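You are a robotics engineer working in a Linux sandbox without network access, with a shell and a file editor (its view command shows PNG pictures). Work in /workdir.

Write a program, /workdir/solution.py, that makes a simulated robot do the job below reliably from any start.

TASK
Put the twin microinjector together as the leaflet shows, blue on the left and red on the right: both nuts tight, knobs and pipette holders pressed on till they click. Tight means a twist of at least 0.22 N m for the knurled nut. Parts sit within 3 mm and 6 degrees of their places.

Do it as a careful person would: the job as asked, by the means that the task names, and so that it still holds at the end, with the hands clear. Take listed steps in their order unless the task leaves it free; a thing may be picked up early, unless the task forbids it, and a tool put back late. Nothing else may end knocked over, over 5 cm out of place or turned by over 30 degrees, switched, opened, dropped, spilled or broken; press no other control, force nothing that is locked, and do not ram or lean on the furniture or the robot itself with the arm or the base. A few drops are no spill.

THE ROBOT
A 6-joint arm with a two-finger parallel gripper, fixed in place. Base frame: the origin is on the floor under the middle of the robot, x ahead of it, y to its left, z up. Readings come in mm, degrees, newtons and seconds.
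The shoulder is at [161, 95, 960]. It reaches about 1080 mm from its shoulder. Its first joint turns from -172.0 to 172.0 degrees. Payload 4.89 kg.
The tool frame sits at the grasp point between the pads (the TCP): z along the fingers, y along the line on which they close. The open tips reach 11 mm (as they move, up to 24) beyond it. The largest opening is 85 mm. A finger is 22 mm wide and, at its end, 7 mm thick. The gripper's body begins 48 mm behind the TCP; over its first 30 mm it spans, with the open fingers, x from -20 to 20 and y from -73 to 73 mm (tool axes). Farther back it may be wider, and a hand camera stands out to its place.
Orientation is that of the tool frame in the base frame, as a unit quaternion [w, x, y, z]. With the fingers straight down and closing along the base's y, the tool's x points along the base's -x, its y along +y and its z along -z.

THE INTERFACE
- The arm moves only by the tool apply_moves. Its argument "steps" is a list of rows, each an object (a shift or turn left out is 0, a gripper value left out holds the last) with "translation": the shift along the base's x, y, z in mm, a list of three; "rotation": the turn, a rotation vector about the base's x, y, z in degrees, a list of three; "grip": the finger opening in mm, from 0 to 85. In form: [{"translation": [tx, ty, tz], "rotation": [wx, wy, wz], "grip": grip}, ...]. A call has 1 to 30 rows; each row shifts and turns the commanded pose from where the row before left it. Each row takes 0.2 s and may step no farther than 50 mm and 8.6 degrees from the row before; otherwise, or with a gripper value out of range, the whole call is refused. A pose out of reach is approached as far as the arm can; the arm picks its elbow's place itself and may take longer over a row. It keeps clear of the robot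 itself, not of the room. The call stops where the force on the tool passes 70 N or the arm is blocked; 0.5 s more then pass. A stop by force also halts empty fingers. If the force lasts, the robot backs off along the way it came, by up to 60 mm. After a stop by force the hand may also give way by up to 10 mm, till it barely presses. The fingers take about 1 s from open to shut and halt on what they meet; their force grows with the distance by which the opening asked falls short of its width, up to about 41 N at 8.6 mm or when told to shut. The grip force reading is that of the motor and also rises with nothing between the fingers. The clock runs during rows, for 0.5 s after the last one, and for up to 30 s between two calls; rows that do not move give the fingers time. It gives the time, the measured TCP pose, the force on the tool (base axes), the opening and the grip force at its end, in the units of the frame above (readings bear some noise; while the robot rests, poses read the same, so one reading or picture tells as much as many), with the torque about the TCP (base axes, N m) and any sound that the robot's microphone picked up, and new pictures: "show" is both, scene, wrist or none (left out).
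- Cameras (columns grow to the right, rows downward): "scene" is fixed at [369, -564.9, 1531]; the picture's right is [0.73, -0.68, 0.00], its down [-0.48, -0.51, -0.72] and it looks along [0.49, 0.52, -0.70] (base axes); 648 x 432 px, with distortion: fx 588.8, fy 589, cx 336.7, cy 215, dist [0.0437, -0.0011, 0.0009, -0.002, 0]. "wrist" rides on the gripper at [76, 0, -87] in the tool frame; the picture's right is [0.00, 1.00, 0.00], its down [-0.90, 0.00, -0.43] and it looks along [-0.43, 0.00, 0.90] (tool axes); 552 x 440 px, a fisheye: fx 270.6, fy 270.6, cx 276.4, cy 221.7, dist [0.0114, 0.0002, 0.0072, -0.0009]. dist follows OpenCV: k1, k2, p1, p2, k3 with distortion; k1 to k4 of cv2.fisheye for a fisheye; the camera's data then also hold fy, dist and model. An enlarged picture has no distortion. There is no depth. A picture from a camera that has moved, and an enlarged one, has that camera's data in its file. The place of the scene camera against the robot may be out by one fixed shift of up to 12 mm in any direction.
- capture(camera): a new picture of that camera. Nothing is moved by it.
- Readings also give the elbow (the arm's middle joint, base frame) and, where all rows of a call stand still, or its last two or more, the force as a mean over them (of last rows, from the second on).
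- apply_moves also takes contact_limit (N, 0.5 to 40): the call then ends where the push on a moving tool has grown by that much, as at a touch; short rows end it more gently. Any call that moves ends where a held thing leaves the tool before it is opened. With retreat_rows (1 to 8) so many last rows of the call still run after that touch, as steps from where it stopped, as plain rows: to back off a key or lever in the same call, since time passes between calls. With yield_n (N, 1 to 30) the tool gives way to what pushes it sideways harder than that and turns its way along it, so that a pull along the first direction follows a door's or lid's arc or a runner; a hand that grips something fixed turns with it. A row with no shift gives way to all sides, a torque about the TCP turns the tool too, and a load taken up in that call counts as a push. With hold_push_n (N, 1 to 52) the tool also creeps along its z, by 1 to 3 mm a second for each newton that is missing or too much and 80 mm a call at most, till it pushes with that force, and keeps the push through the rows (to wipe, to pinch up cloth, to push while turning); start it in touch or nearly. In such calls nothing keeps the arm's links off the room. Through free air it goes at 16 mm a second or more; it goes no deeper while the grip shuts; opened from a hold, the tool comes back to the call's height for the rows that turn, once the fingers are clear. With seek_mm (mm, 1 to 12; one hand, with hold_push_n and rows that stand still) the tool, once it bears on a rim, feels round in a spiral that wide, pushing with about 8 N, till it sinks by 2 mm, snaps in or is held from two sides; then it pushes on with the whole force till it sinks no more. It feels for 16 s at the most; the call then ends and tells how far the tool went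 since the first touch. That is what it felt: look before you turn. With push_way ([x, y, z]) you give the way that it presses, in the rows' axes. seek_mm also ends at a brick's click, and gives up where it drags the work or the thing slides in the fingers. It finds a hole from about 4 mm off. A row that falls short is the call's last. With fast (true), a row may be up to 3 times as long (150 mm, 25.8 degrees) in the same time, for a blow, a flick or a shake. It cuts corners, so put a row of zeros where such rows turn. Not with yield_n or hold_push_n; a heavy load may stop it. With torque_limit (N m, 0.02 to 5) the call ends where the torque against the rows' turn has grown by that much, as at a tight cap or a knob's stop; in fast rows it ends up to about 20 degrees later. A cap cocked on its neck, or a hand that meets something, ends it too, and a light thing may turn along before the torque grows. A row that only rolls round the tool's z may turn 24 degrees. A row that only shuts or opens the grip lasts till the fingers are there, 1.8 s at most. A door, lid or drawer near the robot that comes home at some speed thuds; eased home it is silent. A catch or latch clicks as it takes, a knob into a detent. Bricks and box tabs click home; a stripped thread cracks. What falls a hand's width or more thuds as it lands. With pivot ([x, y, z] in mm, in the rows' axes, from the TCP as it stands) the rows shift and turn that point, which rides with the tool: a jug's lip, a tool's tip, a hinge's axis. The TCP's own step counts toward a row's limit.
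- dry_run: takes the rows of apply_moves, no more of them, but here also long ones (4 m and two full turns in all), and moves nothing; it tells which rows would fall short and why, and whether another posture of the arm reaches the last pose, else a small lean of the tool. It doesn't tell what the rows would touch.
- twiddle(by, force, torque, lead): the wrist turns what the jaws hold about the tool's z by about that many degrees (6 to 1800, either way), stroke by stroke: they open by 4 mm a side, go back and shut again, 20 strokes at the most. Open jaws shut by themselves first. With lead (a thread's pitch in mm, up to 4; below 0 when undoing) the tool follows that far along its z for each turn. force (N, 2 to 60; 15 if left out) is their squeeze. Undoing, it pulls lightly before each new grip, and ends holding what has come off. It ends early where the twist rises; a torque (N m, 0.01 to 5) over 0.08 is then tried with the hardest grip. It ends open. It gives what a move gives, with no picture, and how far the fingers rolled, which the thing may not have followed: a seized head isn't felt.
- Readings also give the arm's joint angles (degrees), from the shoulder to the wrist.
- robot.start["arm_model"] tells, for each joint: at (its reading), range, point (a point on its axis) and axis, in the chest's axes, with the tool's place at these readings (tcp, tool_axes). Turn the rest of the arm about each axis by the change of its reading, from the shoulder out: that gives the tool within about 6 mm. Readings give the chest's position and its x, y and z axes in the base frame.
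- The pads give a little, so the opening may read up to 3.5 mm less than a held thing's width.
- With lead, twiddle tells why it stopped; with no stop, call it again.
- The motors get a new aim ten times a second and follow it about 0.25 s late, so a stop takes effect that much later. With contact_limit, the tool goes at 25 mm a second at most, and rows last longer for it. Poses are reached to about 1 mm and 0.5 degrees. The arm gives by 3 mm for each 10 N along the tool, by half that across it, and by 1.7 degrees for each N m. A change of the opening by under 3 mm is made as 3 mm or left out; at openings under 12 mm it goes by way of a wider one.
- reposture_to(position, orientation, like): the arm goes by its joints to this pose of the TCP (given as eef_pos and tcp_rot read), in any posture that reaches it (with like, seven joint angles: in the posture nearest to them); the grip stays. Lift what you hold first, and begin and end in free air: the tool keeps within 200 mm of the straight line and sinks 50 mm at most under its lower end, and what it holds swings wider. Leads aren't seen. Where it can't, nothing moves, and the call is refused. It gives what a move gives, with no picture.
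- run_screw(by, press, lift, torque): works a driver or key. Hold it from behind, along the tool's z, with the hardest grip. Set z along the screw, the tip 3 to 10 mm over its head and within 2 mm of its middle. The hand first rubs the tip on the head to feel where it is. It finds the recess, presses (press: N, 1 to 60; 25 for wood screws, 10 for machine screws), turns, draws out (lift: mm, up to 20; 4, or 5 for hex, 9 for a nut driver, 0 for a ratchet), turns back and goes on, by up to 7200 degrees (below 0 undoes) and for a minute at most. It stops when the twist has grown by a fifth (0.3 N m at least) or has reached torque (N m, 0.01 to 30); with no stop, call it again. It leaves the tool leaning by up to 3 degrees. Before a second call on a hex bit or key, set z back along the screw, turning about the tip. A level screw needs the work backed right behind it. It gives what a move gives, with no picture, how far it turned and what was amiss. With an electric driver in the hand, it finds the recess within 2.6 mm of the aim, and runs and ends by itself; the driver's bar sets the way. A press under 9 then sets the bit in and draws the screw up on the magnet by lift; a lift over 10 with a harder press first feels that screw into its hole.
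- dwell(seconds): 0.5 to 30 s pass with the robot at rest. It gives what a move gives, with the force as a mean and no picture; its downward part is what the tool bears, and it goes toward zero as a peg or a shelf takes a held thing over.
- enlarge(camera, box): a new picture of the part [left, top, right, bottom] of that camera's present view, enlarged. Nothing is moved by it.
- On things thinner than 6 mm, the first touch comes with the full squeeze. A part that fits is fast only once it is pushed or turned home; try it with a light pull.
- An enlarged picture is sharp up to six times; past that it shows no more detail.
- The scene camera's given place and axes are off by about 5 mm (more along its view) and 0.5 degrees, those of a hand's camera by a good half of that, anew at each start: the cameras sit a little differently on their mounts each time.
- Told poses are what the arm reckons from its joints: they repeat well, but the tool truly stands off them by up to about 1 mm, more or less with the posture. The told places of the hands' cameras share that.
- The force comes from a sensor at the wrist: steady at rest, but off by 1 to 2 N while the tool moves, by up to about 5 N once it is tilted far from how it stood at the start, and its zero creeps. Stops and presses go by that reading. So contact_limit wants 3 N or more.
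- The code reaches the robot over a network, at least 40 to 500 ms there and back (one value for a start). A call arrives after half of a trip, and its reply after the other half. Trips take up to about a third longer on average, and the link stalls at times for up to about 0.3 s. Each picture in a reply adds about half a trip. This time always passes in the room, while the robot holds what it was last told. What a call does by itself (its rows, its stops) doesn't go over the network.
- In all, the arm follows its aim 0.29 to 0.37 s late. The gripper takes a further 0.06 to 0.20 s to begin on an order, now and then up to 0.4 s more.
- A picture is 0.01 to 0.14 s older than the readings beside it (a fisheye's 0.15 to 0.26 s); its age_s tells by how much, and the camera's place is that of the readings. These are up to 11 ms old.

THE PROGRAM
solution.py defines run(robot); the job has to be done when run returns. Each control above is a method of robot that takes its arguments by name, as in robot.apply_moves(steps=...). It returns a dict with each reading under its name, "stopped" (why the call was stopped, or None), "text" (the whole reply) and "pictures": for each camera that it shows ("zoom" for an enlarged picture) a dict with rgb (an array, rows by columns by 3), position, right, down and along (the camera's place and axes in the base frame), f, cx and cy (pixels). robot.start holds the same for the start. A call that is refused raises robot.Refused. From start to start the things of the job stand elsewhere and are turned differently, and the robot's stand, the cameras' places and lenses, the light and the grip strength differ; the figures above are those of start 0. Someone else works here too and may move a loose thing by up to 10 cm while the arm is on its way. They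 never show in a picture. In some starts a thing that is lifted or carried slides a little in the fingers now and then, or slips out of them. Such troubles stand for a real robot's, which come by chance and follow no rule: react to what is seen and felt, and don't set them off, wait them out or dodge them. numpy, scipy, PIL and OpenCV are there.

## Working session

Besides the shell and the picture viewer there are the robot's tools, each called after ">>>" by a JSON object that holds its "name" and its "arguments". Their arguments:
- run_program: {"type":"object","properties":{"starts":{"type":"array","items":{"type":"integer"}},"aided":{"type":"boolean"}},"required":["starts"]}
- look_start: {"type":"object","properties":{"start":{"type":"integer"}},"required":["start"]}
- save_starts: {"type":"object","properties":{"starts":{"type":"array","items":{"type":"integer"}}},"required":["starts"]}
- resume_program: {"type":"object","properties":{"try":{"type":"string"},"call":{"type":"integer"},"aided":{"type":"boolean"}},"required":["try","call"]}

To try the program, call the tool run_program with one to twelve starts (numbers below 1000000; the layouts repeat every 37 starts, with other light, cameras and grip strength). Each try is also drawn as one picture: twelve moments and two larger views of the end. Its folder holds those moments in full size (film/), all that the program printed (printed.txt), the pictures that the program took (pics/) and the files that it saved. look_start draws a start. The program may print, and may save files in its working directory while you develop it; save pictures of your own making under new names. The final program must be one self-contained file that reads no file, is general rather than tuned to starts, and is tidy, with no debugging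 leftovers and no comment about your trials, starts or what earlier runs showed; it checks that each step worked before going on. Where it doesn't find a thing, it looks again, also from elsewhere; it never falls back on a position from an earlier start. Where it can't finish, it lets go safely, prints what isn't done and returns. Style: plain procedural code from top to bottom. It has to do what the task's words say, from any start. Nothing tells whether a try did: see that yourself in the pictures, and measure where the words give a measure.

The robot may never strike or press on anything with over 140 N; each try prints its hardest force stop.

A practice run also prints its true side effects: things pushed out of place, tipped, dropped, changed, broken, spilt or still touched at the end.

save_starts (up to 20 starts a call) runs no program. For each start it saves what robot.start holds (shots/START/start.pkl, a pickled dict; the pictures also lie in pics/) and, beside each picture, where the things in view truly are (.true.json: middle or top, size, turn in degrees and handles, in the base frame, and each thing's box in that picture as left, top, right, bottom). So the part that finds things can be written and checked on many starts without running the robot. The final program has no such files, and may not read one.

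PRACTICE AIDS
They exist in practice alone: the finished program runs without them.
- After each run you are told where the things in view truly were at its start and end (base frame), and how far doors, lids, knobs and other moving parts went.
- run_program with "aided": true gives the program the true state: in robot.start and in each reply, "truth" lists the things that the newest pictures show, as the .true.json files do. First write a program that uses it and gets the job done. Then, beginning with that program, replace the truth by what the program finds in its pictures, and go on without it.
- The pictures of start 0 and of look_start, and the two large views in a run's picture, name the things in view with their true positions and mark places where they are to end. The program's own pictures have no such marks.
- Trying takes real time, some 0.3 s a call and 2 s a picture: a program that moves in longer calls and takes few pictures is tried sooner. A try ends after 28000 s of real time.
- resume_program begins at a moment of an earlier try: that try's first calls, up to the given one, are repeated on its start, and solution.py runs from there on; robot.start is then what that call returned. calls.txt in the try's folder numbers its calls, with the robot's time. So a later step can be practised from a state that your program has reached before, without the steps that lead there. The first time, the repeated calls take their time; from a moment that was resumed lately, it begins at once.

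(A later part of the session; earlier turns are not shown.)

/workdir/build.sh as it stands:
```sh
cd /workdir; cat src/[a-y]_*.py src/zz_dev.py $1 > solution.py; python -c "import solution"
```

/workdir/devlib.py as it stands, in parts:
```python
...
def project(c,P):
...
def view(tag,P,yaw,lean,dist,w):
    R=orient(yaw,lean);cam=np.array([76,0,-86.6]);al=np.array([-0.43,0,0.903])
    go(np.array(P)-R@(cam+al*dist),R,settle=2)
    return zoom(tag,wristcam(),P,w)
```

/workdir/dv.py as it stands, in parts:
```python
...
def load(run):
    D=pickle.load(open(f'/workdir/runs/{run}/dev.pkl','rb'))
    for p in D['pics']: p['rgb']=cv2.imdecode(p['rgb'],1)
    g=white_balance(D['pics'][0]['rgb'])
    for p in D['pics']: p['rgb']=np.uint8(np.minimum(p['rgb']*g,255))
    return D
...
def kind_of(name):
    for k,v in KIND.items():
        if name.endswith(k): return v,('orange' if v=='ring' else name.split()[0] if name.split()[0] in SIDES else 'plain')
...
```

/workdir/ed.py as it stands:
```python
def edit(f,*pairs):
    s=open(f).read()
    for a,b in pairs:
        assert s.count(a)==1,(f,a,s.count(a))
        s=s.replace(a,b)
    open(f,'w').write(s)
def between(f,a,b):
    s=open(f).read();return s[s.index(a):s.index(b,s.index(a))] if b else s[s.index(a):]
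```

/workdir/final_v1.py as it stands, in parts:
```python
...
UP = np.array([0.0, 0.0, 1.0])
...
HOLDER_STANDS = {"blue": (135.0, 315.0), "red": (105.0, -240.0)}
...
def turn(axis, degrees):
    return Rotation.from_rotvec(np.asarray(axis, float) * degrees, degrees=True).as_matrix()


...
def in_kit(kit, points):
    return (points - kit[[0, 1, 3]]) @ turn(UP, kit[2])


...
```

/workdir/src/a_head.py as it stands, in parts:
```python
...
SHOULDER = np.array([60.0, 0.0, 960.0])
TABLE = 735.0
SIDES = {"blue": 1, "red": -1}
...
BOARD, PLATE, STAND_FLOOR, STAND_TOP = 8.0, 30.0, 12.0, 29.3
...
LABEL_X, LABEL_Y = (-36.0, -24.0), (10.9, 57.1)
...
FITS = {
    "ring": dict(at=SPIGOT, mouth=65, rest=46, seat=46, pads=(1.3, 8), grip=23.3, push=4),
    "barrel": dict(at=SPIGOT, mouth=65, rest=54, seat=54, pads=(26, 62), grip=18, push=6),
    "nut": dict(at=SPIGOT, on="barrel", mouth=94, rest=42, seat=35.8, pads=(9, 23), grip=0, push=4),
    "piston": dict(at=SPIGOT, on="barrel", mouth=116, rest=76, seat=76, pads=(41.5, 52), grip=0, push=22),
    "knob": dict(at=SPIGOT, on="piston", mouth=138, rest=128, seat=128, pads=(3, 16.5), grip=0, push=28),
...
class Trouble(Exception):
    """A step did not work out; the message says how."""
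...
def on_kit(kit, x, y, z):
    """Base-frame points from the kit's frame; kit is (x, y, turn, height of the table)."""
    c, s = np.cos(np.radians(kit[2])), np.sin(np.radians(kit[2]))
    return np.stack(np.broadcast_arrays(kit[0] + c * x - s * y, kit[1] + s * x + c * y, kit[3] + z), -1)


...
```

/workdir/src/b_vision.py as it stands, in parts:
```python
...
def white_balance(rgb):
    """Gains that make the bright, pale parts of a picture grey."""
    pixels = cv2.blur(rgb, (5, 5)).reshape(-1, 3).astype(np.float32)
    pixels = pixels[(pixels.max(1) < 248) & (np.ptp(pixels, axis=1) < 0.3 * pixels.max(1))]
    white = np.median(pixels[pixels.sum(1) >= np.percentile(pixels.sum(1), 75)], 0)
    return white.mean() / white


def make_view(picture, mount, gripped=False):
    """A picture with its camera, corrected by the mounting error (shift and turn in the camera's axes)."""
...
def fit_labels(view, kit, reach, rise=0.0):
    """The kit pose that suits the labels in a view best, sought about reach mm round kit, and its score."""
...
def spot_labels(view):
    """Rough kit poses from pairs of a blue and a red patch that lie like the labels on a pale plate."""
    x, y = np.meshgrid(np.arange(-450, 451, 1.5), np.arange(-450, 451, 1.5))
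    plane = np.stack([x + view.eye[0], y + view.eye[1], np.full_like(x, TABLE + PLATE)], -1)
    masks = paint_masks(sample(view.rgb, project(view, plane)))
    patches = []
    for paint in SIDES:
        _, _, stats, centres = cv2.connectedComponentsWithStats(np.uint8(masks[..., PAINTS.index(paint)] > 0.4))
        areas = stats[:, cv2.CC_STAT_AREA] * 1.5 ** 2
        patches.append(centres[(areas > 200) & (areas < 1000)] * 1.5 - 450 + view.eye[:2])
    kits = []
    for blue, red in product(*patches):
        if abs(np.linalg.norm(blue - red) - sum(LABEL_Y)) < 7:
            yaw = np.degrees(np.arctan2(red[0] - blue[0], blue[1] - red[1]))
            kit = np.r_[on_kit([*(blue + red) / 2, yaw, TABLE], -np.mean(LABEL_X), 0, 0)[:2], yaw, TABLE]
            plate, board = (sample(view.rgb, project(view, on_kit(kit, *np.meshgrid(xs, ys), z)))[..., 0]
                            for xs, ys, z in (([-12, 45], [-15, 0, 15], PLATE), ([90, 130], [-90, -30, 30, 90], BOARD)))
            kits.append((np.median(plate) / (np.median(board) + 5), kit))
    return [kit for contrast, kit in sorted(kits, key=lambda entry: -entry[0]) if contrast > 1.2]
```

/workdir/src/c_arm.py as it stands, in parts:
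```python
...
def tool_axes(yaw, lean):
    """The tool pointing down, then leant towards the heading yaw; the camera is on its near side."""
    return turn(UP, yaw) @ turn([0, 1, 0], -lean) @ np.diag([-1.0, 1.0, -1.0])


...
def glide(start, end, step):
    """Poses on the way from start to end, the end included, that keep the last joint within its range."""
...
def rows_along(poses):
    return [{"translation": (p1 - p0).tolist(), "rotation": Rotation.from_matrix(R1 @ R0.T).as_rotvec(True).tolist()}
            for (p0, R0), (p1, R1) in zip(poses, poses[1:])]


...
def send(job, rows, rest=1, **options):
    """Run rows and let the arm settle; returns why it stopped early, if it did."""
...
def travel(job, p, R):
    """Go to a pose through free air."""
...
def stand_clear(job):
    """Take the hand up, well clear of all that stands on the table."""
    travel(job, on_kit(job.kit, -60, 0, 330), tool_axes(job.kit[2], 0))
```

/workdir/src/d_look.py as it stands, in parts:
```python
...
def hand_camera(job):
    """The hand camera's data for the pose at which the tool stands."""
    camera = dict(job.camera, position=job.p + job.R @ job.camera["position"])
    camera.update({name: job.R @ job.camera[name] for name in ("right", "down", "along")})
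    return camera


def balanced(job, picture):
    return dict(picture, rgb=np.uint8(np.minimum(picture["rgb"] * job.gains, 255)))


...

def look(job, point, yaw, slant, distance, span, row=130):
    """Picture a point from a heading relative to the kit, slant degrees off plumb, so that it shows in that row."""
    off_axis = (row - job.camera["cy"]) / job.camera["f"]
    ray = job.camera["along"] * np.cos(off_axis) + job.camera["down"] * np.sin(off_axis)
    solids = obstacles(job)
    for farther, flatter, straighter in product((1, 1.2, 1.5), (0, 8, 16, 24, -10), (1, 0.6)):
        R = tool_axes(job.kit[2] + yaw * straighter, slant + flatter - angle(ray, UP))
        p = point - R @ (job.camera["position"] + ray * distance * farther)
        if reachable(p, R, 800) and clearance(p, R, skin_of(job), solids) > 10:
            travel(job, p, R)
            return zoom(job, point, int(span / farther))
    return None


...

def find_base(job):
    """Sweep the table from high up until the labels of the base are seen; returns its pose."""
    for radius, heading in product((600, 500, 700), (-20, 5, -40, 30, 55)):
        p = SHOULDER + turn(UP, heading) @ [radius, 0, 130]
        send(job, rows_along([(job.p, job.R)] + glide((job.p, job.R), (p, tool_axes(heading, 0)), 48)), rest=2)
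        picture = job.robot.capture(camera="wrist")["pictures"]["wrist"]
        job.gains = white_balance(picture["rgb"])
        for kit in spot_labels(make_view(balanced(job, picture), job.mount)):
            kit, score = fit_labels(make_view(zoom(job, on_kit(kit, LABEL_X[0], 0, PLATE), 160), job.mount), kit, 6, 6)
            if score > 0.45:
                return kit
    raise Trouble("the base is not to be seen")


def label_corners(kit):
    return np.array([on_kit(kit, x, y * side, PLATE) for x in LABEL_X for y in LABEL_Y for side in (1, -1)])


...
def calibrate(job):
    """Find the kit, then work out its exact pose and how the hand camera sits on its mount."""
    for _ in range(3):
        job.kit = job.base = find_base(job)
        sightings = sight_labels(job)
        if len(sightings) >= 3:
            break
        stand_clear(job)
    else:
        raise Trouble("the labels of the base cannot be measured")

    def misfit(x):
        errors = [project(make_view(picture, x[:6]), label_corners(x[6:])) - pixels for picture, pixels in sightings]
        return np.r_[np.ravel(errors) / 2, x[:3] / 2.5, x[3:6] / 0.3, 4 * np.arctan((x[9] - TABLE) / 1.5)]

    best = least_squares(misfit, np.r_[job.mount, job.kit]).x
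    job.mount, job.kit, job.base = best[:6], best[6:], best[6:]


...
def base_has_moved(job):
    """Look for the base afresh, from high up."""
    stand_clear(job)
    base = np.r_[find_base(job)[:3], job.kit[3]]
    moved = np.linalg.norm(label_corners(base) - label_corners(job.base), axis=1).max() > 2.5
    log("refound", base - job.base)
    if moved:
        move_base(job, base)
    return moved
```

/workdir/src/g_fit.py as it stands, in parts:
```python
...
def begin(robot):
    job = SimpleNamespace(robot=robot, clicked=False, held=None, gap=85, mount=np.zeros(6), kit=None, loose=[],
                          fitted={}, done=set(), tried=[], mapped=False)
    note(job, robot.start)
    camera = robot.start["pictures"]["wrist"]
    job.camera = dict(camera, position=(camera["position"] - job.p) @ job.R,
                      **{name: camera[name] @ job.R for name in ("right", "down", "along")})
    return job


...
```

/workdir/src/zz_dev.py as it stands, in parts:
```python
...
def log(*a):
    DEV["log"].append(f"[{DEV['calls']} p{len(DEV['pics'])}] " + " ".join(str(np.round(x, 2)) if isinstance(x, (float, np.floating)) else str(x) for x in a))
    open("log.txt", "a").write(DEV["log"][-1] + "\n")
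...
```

>>> {"name": "run_program", "arguments": {"starts": [30,31,32,33,34,35], "aided": false}}

```text
start 30: the program ran to its end; ended at 1034 s after 477 calls; force stops 0; side effects: none; picture: runs/032_start30/film.png
truly, at the start (base frame, mm): seal ring middle [703.0, -203.0, 747.0], turned -9.0 degrees; injector barrel middle [949.0, -60.0, 774.0], turned 134.0 degrees; blue piston middle [731.0, 292.0, 774.0], turned -47.0 degrees; seal ring middle [769.0, -450.0, 747.0], turned -87.0 degrees; injector barrel middle [655.0, -104.0, 766.0], turned -160.0 degrees; red piston middle [676.0, -277.0, 774.0], turned 0.0 degrees; knurled nut middle [780.0, 200.0, 756.0], turned 82.0 degrees; blue knob middle [915.0, 126.0, 752.0], turned 61.0 degrees; blue pipette holder middle [885.0, 235.0, 793.0], turned -90.0 degrees; knurled nut middle [868.0, -194.0, 756.0], turned 93.0 degrees; red knob middle [833.0, -371.0, 752.0], turned -49.0 degrees; red pipette holder middle [855.0, -320.0, 793.0], turned -90.0 degrees; injector base middle [750.0, -80.0, 771.0], turned -90.0 degrees
truly, at the end (base frame, mm): injector barrel middle [766.0, -32.0, 820.0], turned 135.0 degrees; blue piston middle [766.0, -32.0, 842.0], turned -78.0 degrees; injector barrel middle [766.0, -128.0, 820.0], turned -144.0 degrees; red piston middle [767.0, -128.0, 842.0], turned 161.0 degrees; knurled nut middle [766.0, -32.0, 784.0], turned 60.0 degrees; blue knob middle [766.0, -32.0, 872.0], turned 46.0 degrees; blue pipette holder middle [716.0, -4.0, 813.0], turned -105.0 degrees; knurled nut middle [766.0, -128.0, 784.0], turned 98.0 degrees; red knob middle [767.0, -128.0, 872.0], turned -64.0 degrees; red pipette holder middle [716.0, -156.0,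 813.0], turned -75.0 degrees; injector base middle [750.0, -80.0, 771.0], turned -90.0 degrees; injector kit board middle [825.0, -80.0, 761.0], turned -90.0 degrees
red piston: the piston did not come up with the fingers
The injector is assembled.

start 31: the program ran to its end; ended at 1026 s after 469 calls; force stops 0; side effects: none; picture: runs/032_start31/film.png
truly, at the start (base frame, mm): seal ring middle [763.0, 81.0, 747.0], turned 76.0 degrees; injector barrel middle [527.0, 354.0, 748.0], turned -80.0 degrees; blue piston middle [601.0, 319.0, 774.0], turned -79.0 degrees; seal ring middle [841.0, -219.0, 747.0], turned 99.0 degrees; injector barrel middle [575.0, -202.0, 774.0], turned -25.0 degrees; red piston middle [833.0, -63.0, 774.0], turned 127.0 degrees; knurled nut middle [717.0, 374.0, 756.0], turned -108.0 degrees; blue knob middle [806.0, 246.0, 752.0], turned 50.0 degrees; blue pipette holder middle [785.0, 335.0, 793.0], turned -90.0 degrees; knurled nut middle [765.0, -90.0, 756.0], turned 78.0 degrees; red knob middle [756.0, -357.0, 752.0], turned 169.0 degrees; red pipette holder middle [755.0, -220.0, 793.0], turned -90.0 degrees; injector base middle [650.0, 20.0, 771.0], turned -90.0 degrees; injector kit board middle [725.0, 20.0, 761.0], turned -90.0 degrees
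truly, at the end (base frame, mm): injector barrel middle [667.0, 68.0, 820.0], turned -29.0 degrees; blue piston middle [666.0, 67.0, 842.0], turned -109.0 degrees; injector barrel middle [666.0, -28.0, 820.0], turned 9.0 degrees; red piston middle [665.0, -28.0, 842.0], turned 127.0 degrees; knurled nut middle [666.0, 68.0, 784.0], turned -145.0 degrees; blue knob middle [666.0, 67.0, 872.0], turned 35.0 degrees; blue pipette holder middle [616.0, 96.0, 813.0], turned -120.0 degrees; knurled nut middle [666.0, -28.0, 784.0], turned 88.0 degrees; red knob middle [665.0, -28.0, 872.0], turned -164.0 degrees; red pipette holder middle [616.0, -56.0, 813.0], turned -75.0 degrees; injector base middle [650.0, 20.0, 771.0], turned -90.0 degrees; injector kit board middle [725.0, 20.0, 761.0], turned -90.0 degrees
blue barrel: the move was cut short: stopped in row 20: the held thing left the tool; the commanded pose is now the measured one
The injector is assembled.

start 32: the program ran to its end; ended at 1096 s after 498 calls; force stops 0; side effects: none; picture: runs/032_start32/film.png
truly, at the start (base frame, mm): seal ring middle [882.0, -165.0, 747.0], turned 154.0 degrees; injector barrel middle [855.0, 19.0, 774.0], turned 83.0 degrees; blue piston middle [784.0, -61.0, 774.0], turned -16.0 degrees; seal ring middle [658.0, -421.0, 747.0], turned -3.0 degrees; injector barrel middle [700.0, -510.0, 748.0], turned -10.0 degrees; red piston middle [906.0, -296.0, 774.0], turned 171.0 degrees; knurled nut middle [707.0, 305.0, 755.0], turned -139.0 degrees; blue knob middle [857.0, 190.0, 752.0], turned -17.0 degrees; blue pipette holder middle [835.0, 235.0, 793.0], turned -90.0 degrees; knurled nut middle [796.0, -225.0, 756.0], turned -134.0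 degrees; red knob middle [838.0, -448.0, 752.0], turned -60.0 degrees; red pipette holder middle [805.0, -320.0, 793.0], turned -90.0 degrees
truly, at the end (base frame, mm): injector barrel middle [717.0, -32.0, 820.0], turned 82.0 degrees; blue piston middle [716.0, -32.0, 842.0], turned -15.0 degrees; injector barrel middle [716.0, -128.0, 820.0], turned 164.0 degrees; red piston middle [716.0, -128.0, 842.0], turned -174.0 degrees; knurled nut middle [716.0, -32.0, 784.0], turned -175.0 degrees; blue knob middle [716.0, -32.0, 872.0], turned -3.0 degrees; blue pipette holder middle [666.0, -4.0, 813.0], turned -105.0 degrees; knurled nut middle [716.0, -128.0, 784.0], turned -126.0 degrees; red knob middle [716.0, -128.0, 872.0], turned -30.0 degrees; red pipette holder middle [666.0, -156.0, 813.0], turned -60.0 degrees; injector base middle [700.0, -80.0, 771.0], turned -90.0 degrees; injector kit board middle [775.0, -80.0, 761.0], turned -90.0 degrees
red ring: the ring did not come up with the fingers
The injector is assembled.

start 33: the program ran to its end; ended at 1365 s after 511 calls; force stops 0; side effects: none; picture: runs/032_start33/film.png
truly, at the start (base frame, mm): seal ring middle [713.0, 345.0, 747.0], turned 167.0 degrees; injector barrel middle [945.0, -20.0, 774.0], turned -88.0 degrees; blue piston middle [953.0, 208.0, 774.0], turned 160.0 degrees; seal ring middle [719.0, -207.0, 747.0], turned 100.0 degrees; injector barrel middle [968.0, -230.0, 774.0], turned 80.0 degrees; red piston middle [636.0, -87.0, 745.0], turned 94.0 degrees; knurled nut middle [827.0, 391.0, 756.0], turned -137.0 degrees; blue knob middle [897.0, 241.0, 752.0], turned -83.0 degrees; blue pipette holder middle [885.0, 335.0, 793.0],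 turned -90.0 degrees; knurled nut middle [856.0, -75.0, 756.0], turned 102.0 degrees; red knob middle [721.0, -292.0, 752.0], turned -3.0 degrees; red pipette holder middle [855.0, -220.0, 793.0], turned -90.0 degrees; injector base middle [750.0, 20.0, 771.0], turned -90.0 degrees; injector kit board middle [825.0, 20.0, 761.0], turned -90.0 degrees
truly, at the end (base frame, mm): injector barrel middle [766.0, 68.0, 820.0], turned -88.0 degrees; blue piston middle [766.0, 68.0, 842.0], turned 146.0 degrees; injector barrel middle [766.0, -28.0, 820.0], turned 95.0 degrees; red piston middle [766.0, -28.0, 842.0], turned 5.0 degrees; knurled nut middle [766.0, 68.0, 784.0], turned -162.0 degrees; blue knob middle [766.0, 68.0, 872.0], turned -99.0 degrees; blue pipette holder middle [716.0, 96.0, 813.0], turned -120.0 degrees; knurled nut middle [766.0, -28.0, 784.0], turned 68.0 degrees; red knob middle [766.0, -28.0, 872.0], turned 27.0 degrees; red pipette holder middle [716.0, -56.0, 813.0], turned -75.0 degrees; injector base middle [750.0, 20.0, 771.0], turned -90.0 degrees; injector kit board middle [825.0, 20.0, 761.0], turned -90.0 degrees
red nut: the move was cut short: stopped in row 6: the held thing left the tool; the commanded pose is now the measured one
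The injector is assembled.

start 34: the program ran to its end; ended at 925 s after 413 calls; force stops 0; side effects: none; picture: runs/032_start34/film.png
truly, at the start (base frame, mm): seal ring middle [849.0, 64.0, 747.0], turned 136.0 degrees; injector barrel middle [808.0, 230.0, 774.0], turned -169.0 degrees; blue piston middle [716.0, 209.0, 774.0], turned 49.0 degrees; seal ring middle [688.0, -283.0, 747.0], turned -175.0 degrees; injector barrel middle [713.0, -193.0, 774.0], turned -26.0 degrees; red piston middle [800.0, -279.0, 774.0], turned 113.0 degrees; knurled nut middle [776.0, 330.0, 756.0], turned 44.0 degrees; blue knob middle [965.0, 253.0, 752.0], turned -27.0 degrees; blue pipette holder middle [885.0, 285.0, 793.0], turned -90.0 degrees; knurled nut middle [855.0, -139.0, 756.0], turned 105.0 degrees; red knob middle [898.0, -405.0, 752.0], turned 65.0 degrees; red pipette holder middle [855.0, -270.0, 793.0], turned -90.0 degrees; injector base middle [750.0, -30.0, 771.0], turned -90.0 degrees; injector kit board middle [825.0, -30.0, 761.0], turned -90.0 degrees
truly, at the end (base frame, mm): injector barrel middle [766.0, 18.0, 820.0], turned 176.0 degrees; blue piston middle [765.0, 18.0, 842.0], turned 34.0 degrees; injector barrel middle [766.0, -78.0, 820.0], turned -12.0 degrees; red piston middle [766.0, -77.0, 842.0], turned 128.0 degrees; knurled nut middle [766.0, 18.0, 784.0], turned 8.0 degrees; blue knob middle [765.0, 18.0, 872.0], turned -42.0 degrees; blue pipette holder middle [716.0, 46.0, 813.0], turned -105.0 degrees; knurled nut middle [766.0, -78.0, 784.0], turned 115.0 degrees; red knob middle [766.0, -77.0, 872.0], turned 95.0 degrees; red pipette holder middle [716.0, -106.0, 813.0], turned -75.0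 degrees; injector base middle [750.0, -30.0, 771.0], turned -90.0 degrees; injector kit board middle [825.0, -30.0, 761.0], turned -90.0 degrees
The injector is assembled.

start 35: the program ran to its end; ended at 1070 s after 433 calls; force stops 2, the hardest at 168 N; side effects: none; picture: runs/032_start35/film.png
truly, at the start (base frame, mm): seal ring middle [315.0, 732.0, 747.0], turned -80.0 degrees; injector barrel middle [617.0, 661.0, 774.0], turned 153.0 degrees; blue piston middle [428.0, 580.0, 766.0], turned -161.0 degrees; seal ring middle [636.0, 379.0, 746.0], turned -52.0 degrees; injector barrel middle [802.0, 385.0, 774.0], turned -67.0 degrees; red piston middle [688.0, 347.0, 774.0], turned 160.0 degrees; knurled nut middle [231.0, 820.0, 756.0], turned 8.0 degrees; blue knob middle [447.0, 836.0, 752.0], turned -48.0 degrees; blue pipette holder middle [389.0, 933.0, 793.0], turned -45.0 degrees; knurled nut middle [664.0, 626.0, 756.0], turned 37.0 degrees; red knob middle [837.0, 447.0, 752.0], turned 134.0 degrees; red pipette holder middle [760.0, 520.0, 793.0], turned -45.0 degrees; injector base middle [516.0, 615.0, 771.0], turned -45.0 degrees; injector kit board middle [569.0, 668.0, 761.0], turned -45.0 degrees
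truly, at the end (base frame, mm): injector barrel middle [494.0, 660.0, 820.0], turned 153.0 degrees; blue piston middle [494.0, 660.0, 842.0], turned -176.0 degrees; injector barrel middle [562.0, 593.0, 820.0], turned -52.0 degrees; red piston middle [562.0, 593.0, 842.0], turned 175.0 degrees; knurled nut middle [494.0, 661.0, 784.0], turned -34.0 degrees; blue knob middle [494.0, 660.0, 872.0], turned -93.0 degrees; blue pipette holder middle [439.0, 645.0, 813.0], turned -75.0 degrees; knurled nut middle [562.0, 593.0, 784.0], turned 23.0 degrees; red knob middle [562.0, 593.0, 872.0], turned 149.0 degrees; red pipette holder middle [546.0, 538.0, 813.0], turned -45.0 degrees; injector base middle [516.0, 615.0, 771.0], turned -45.0 degrees; injector kit board middle [569.0, 668.0, 761.0], turned -45.0 degrees
The injector is assembled.
```

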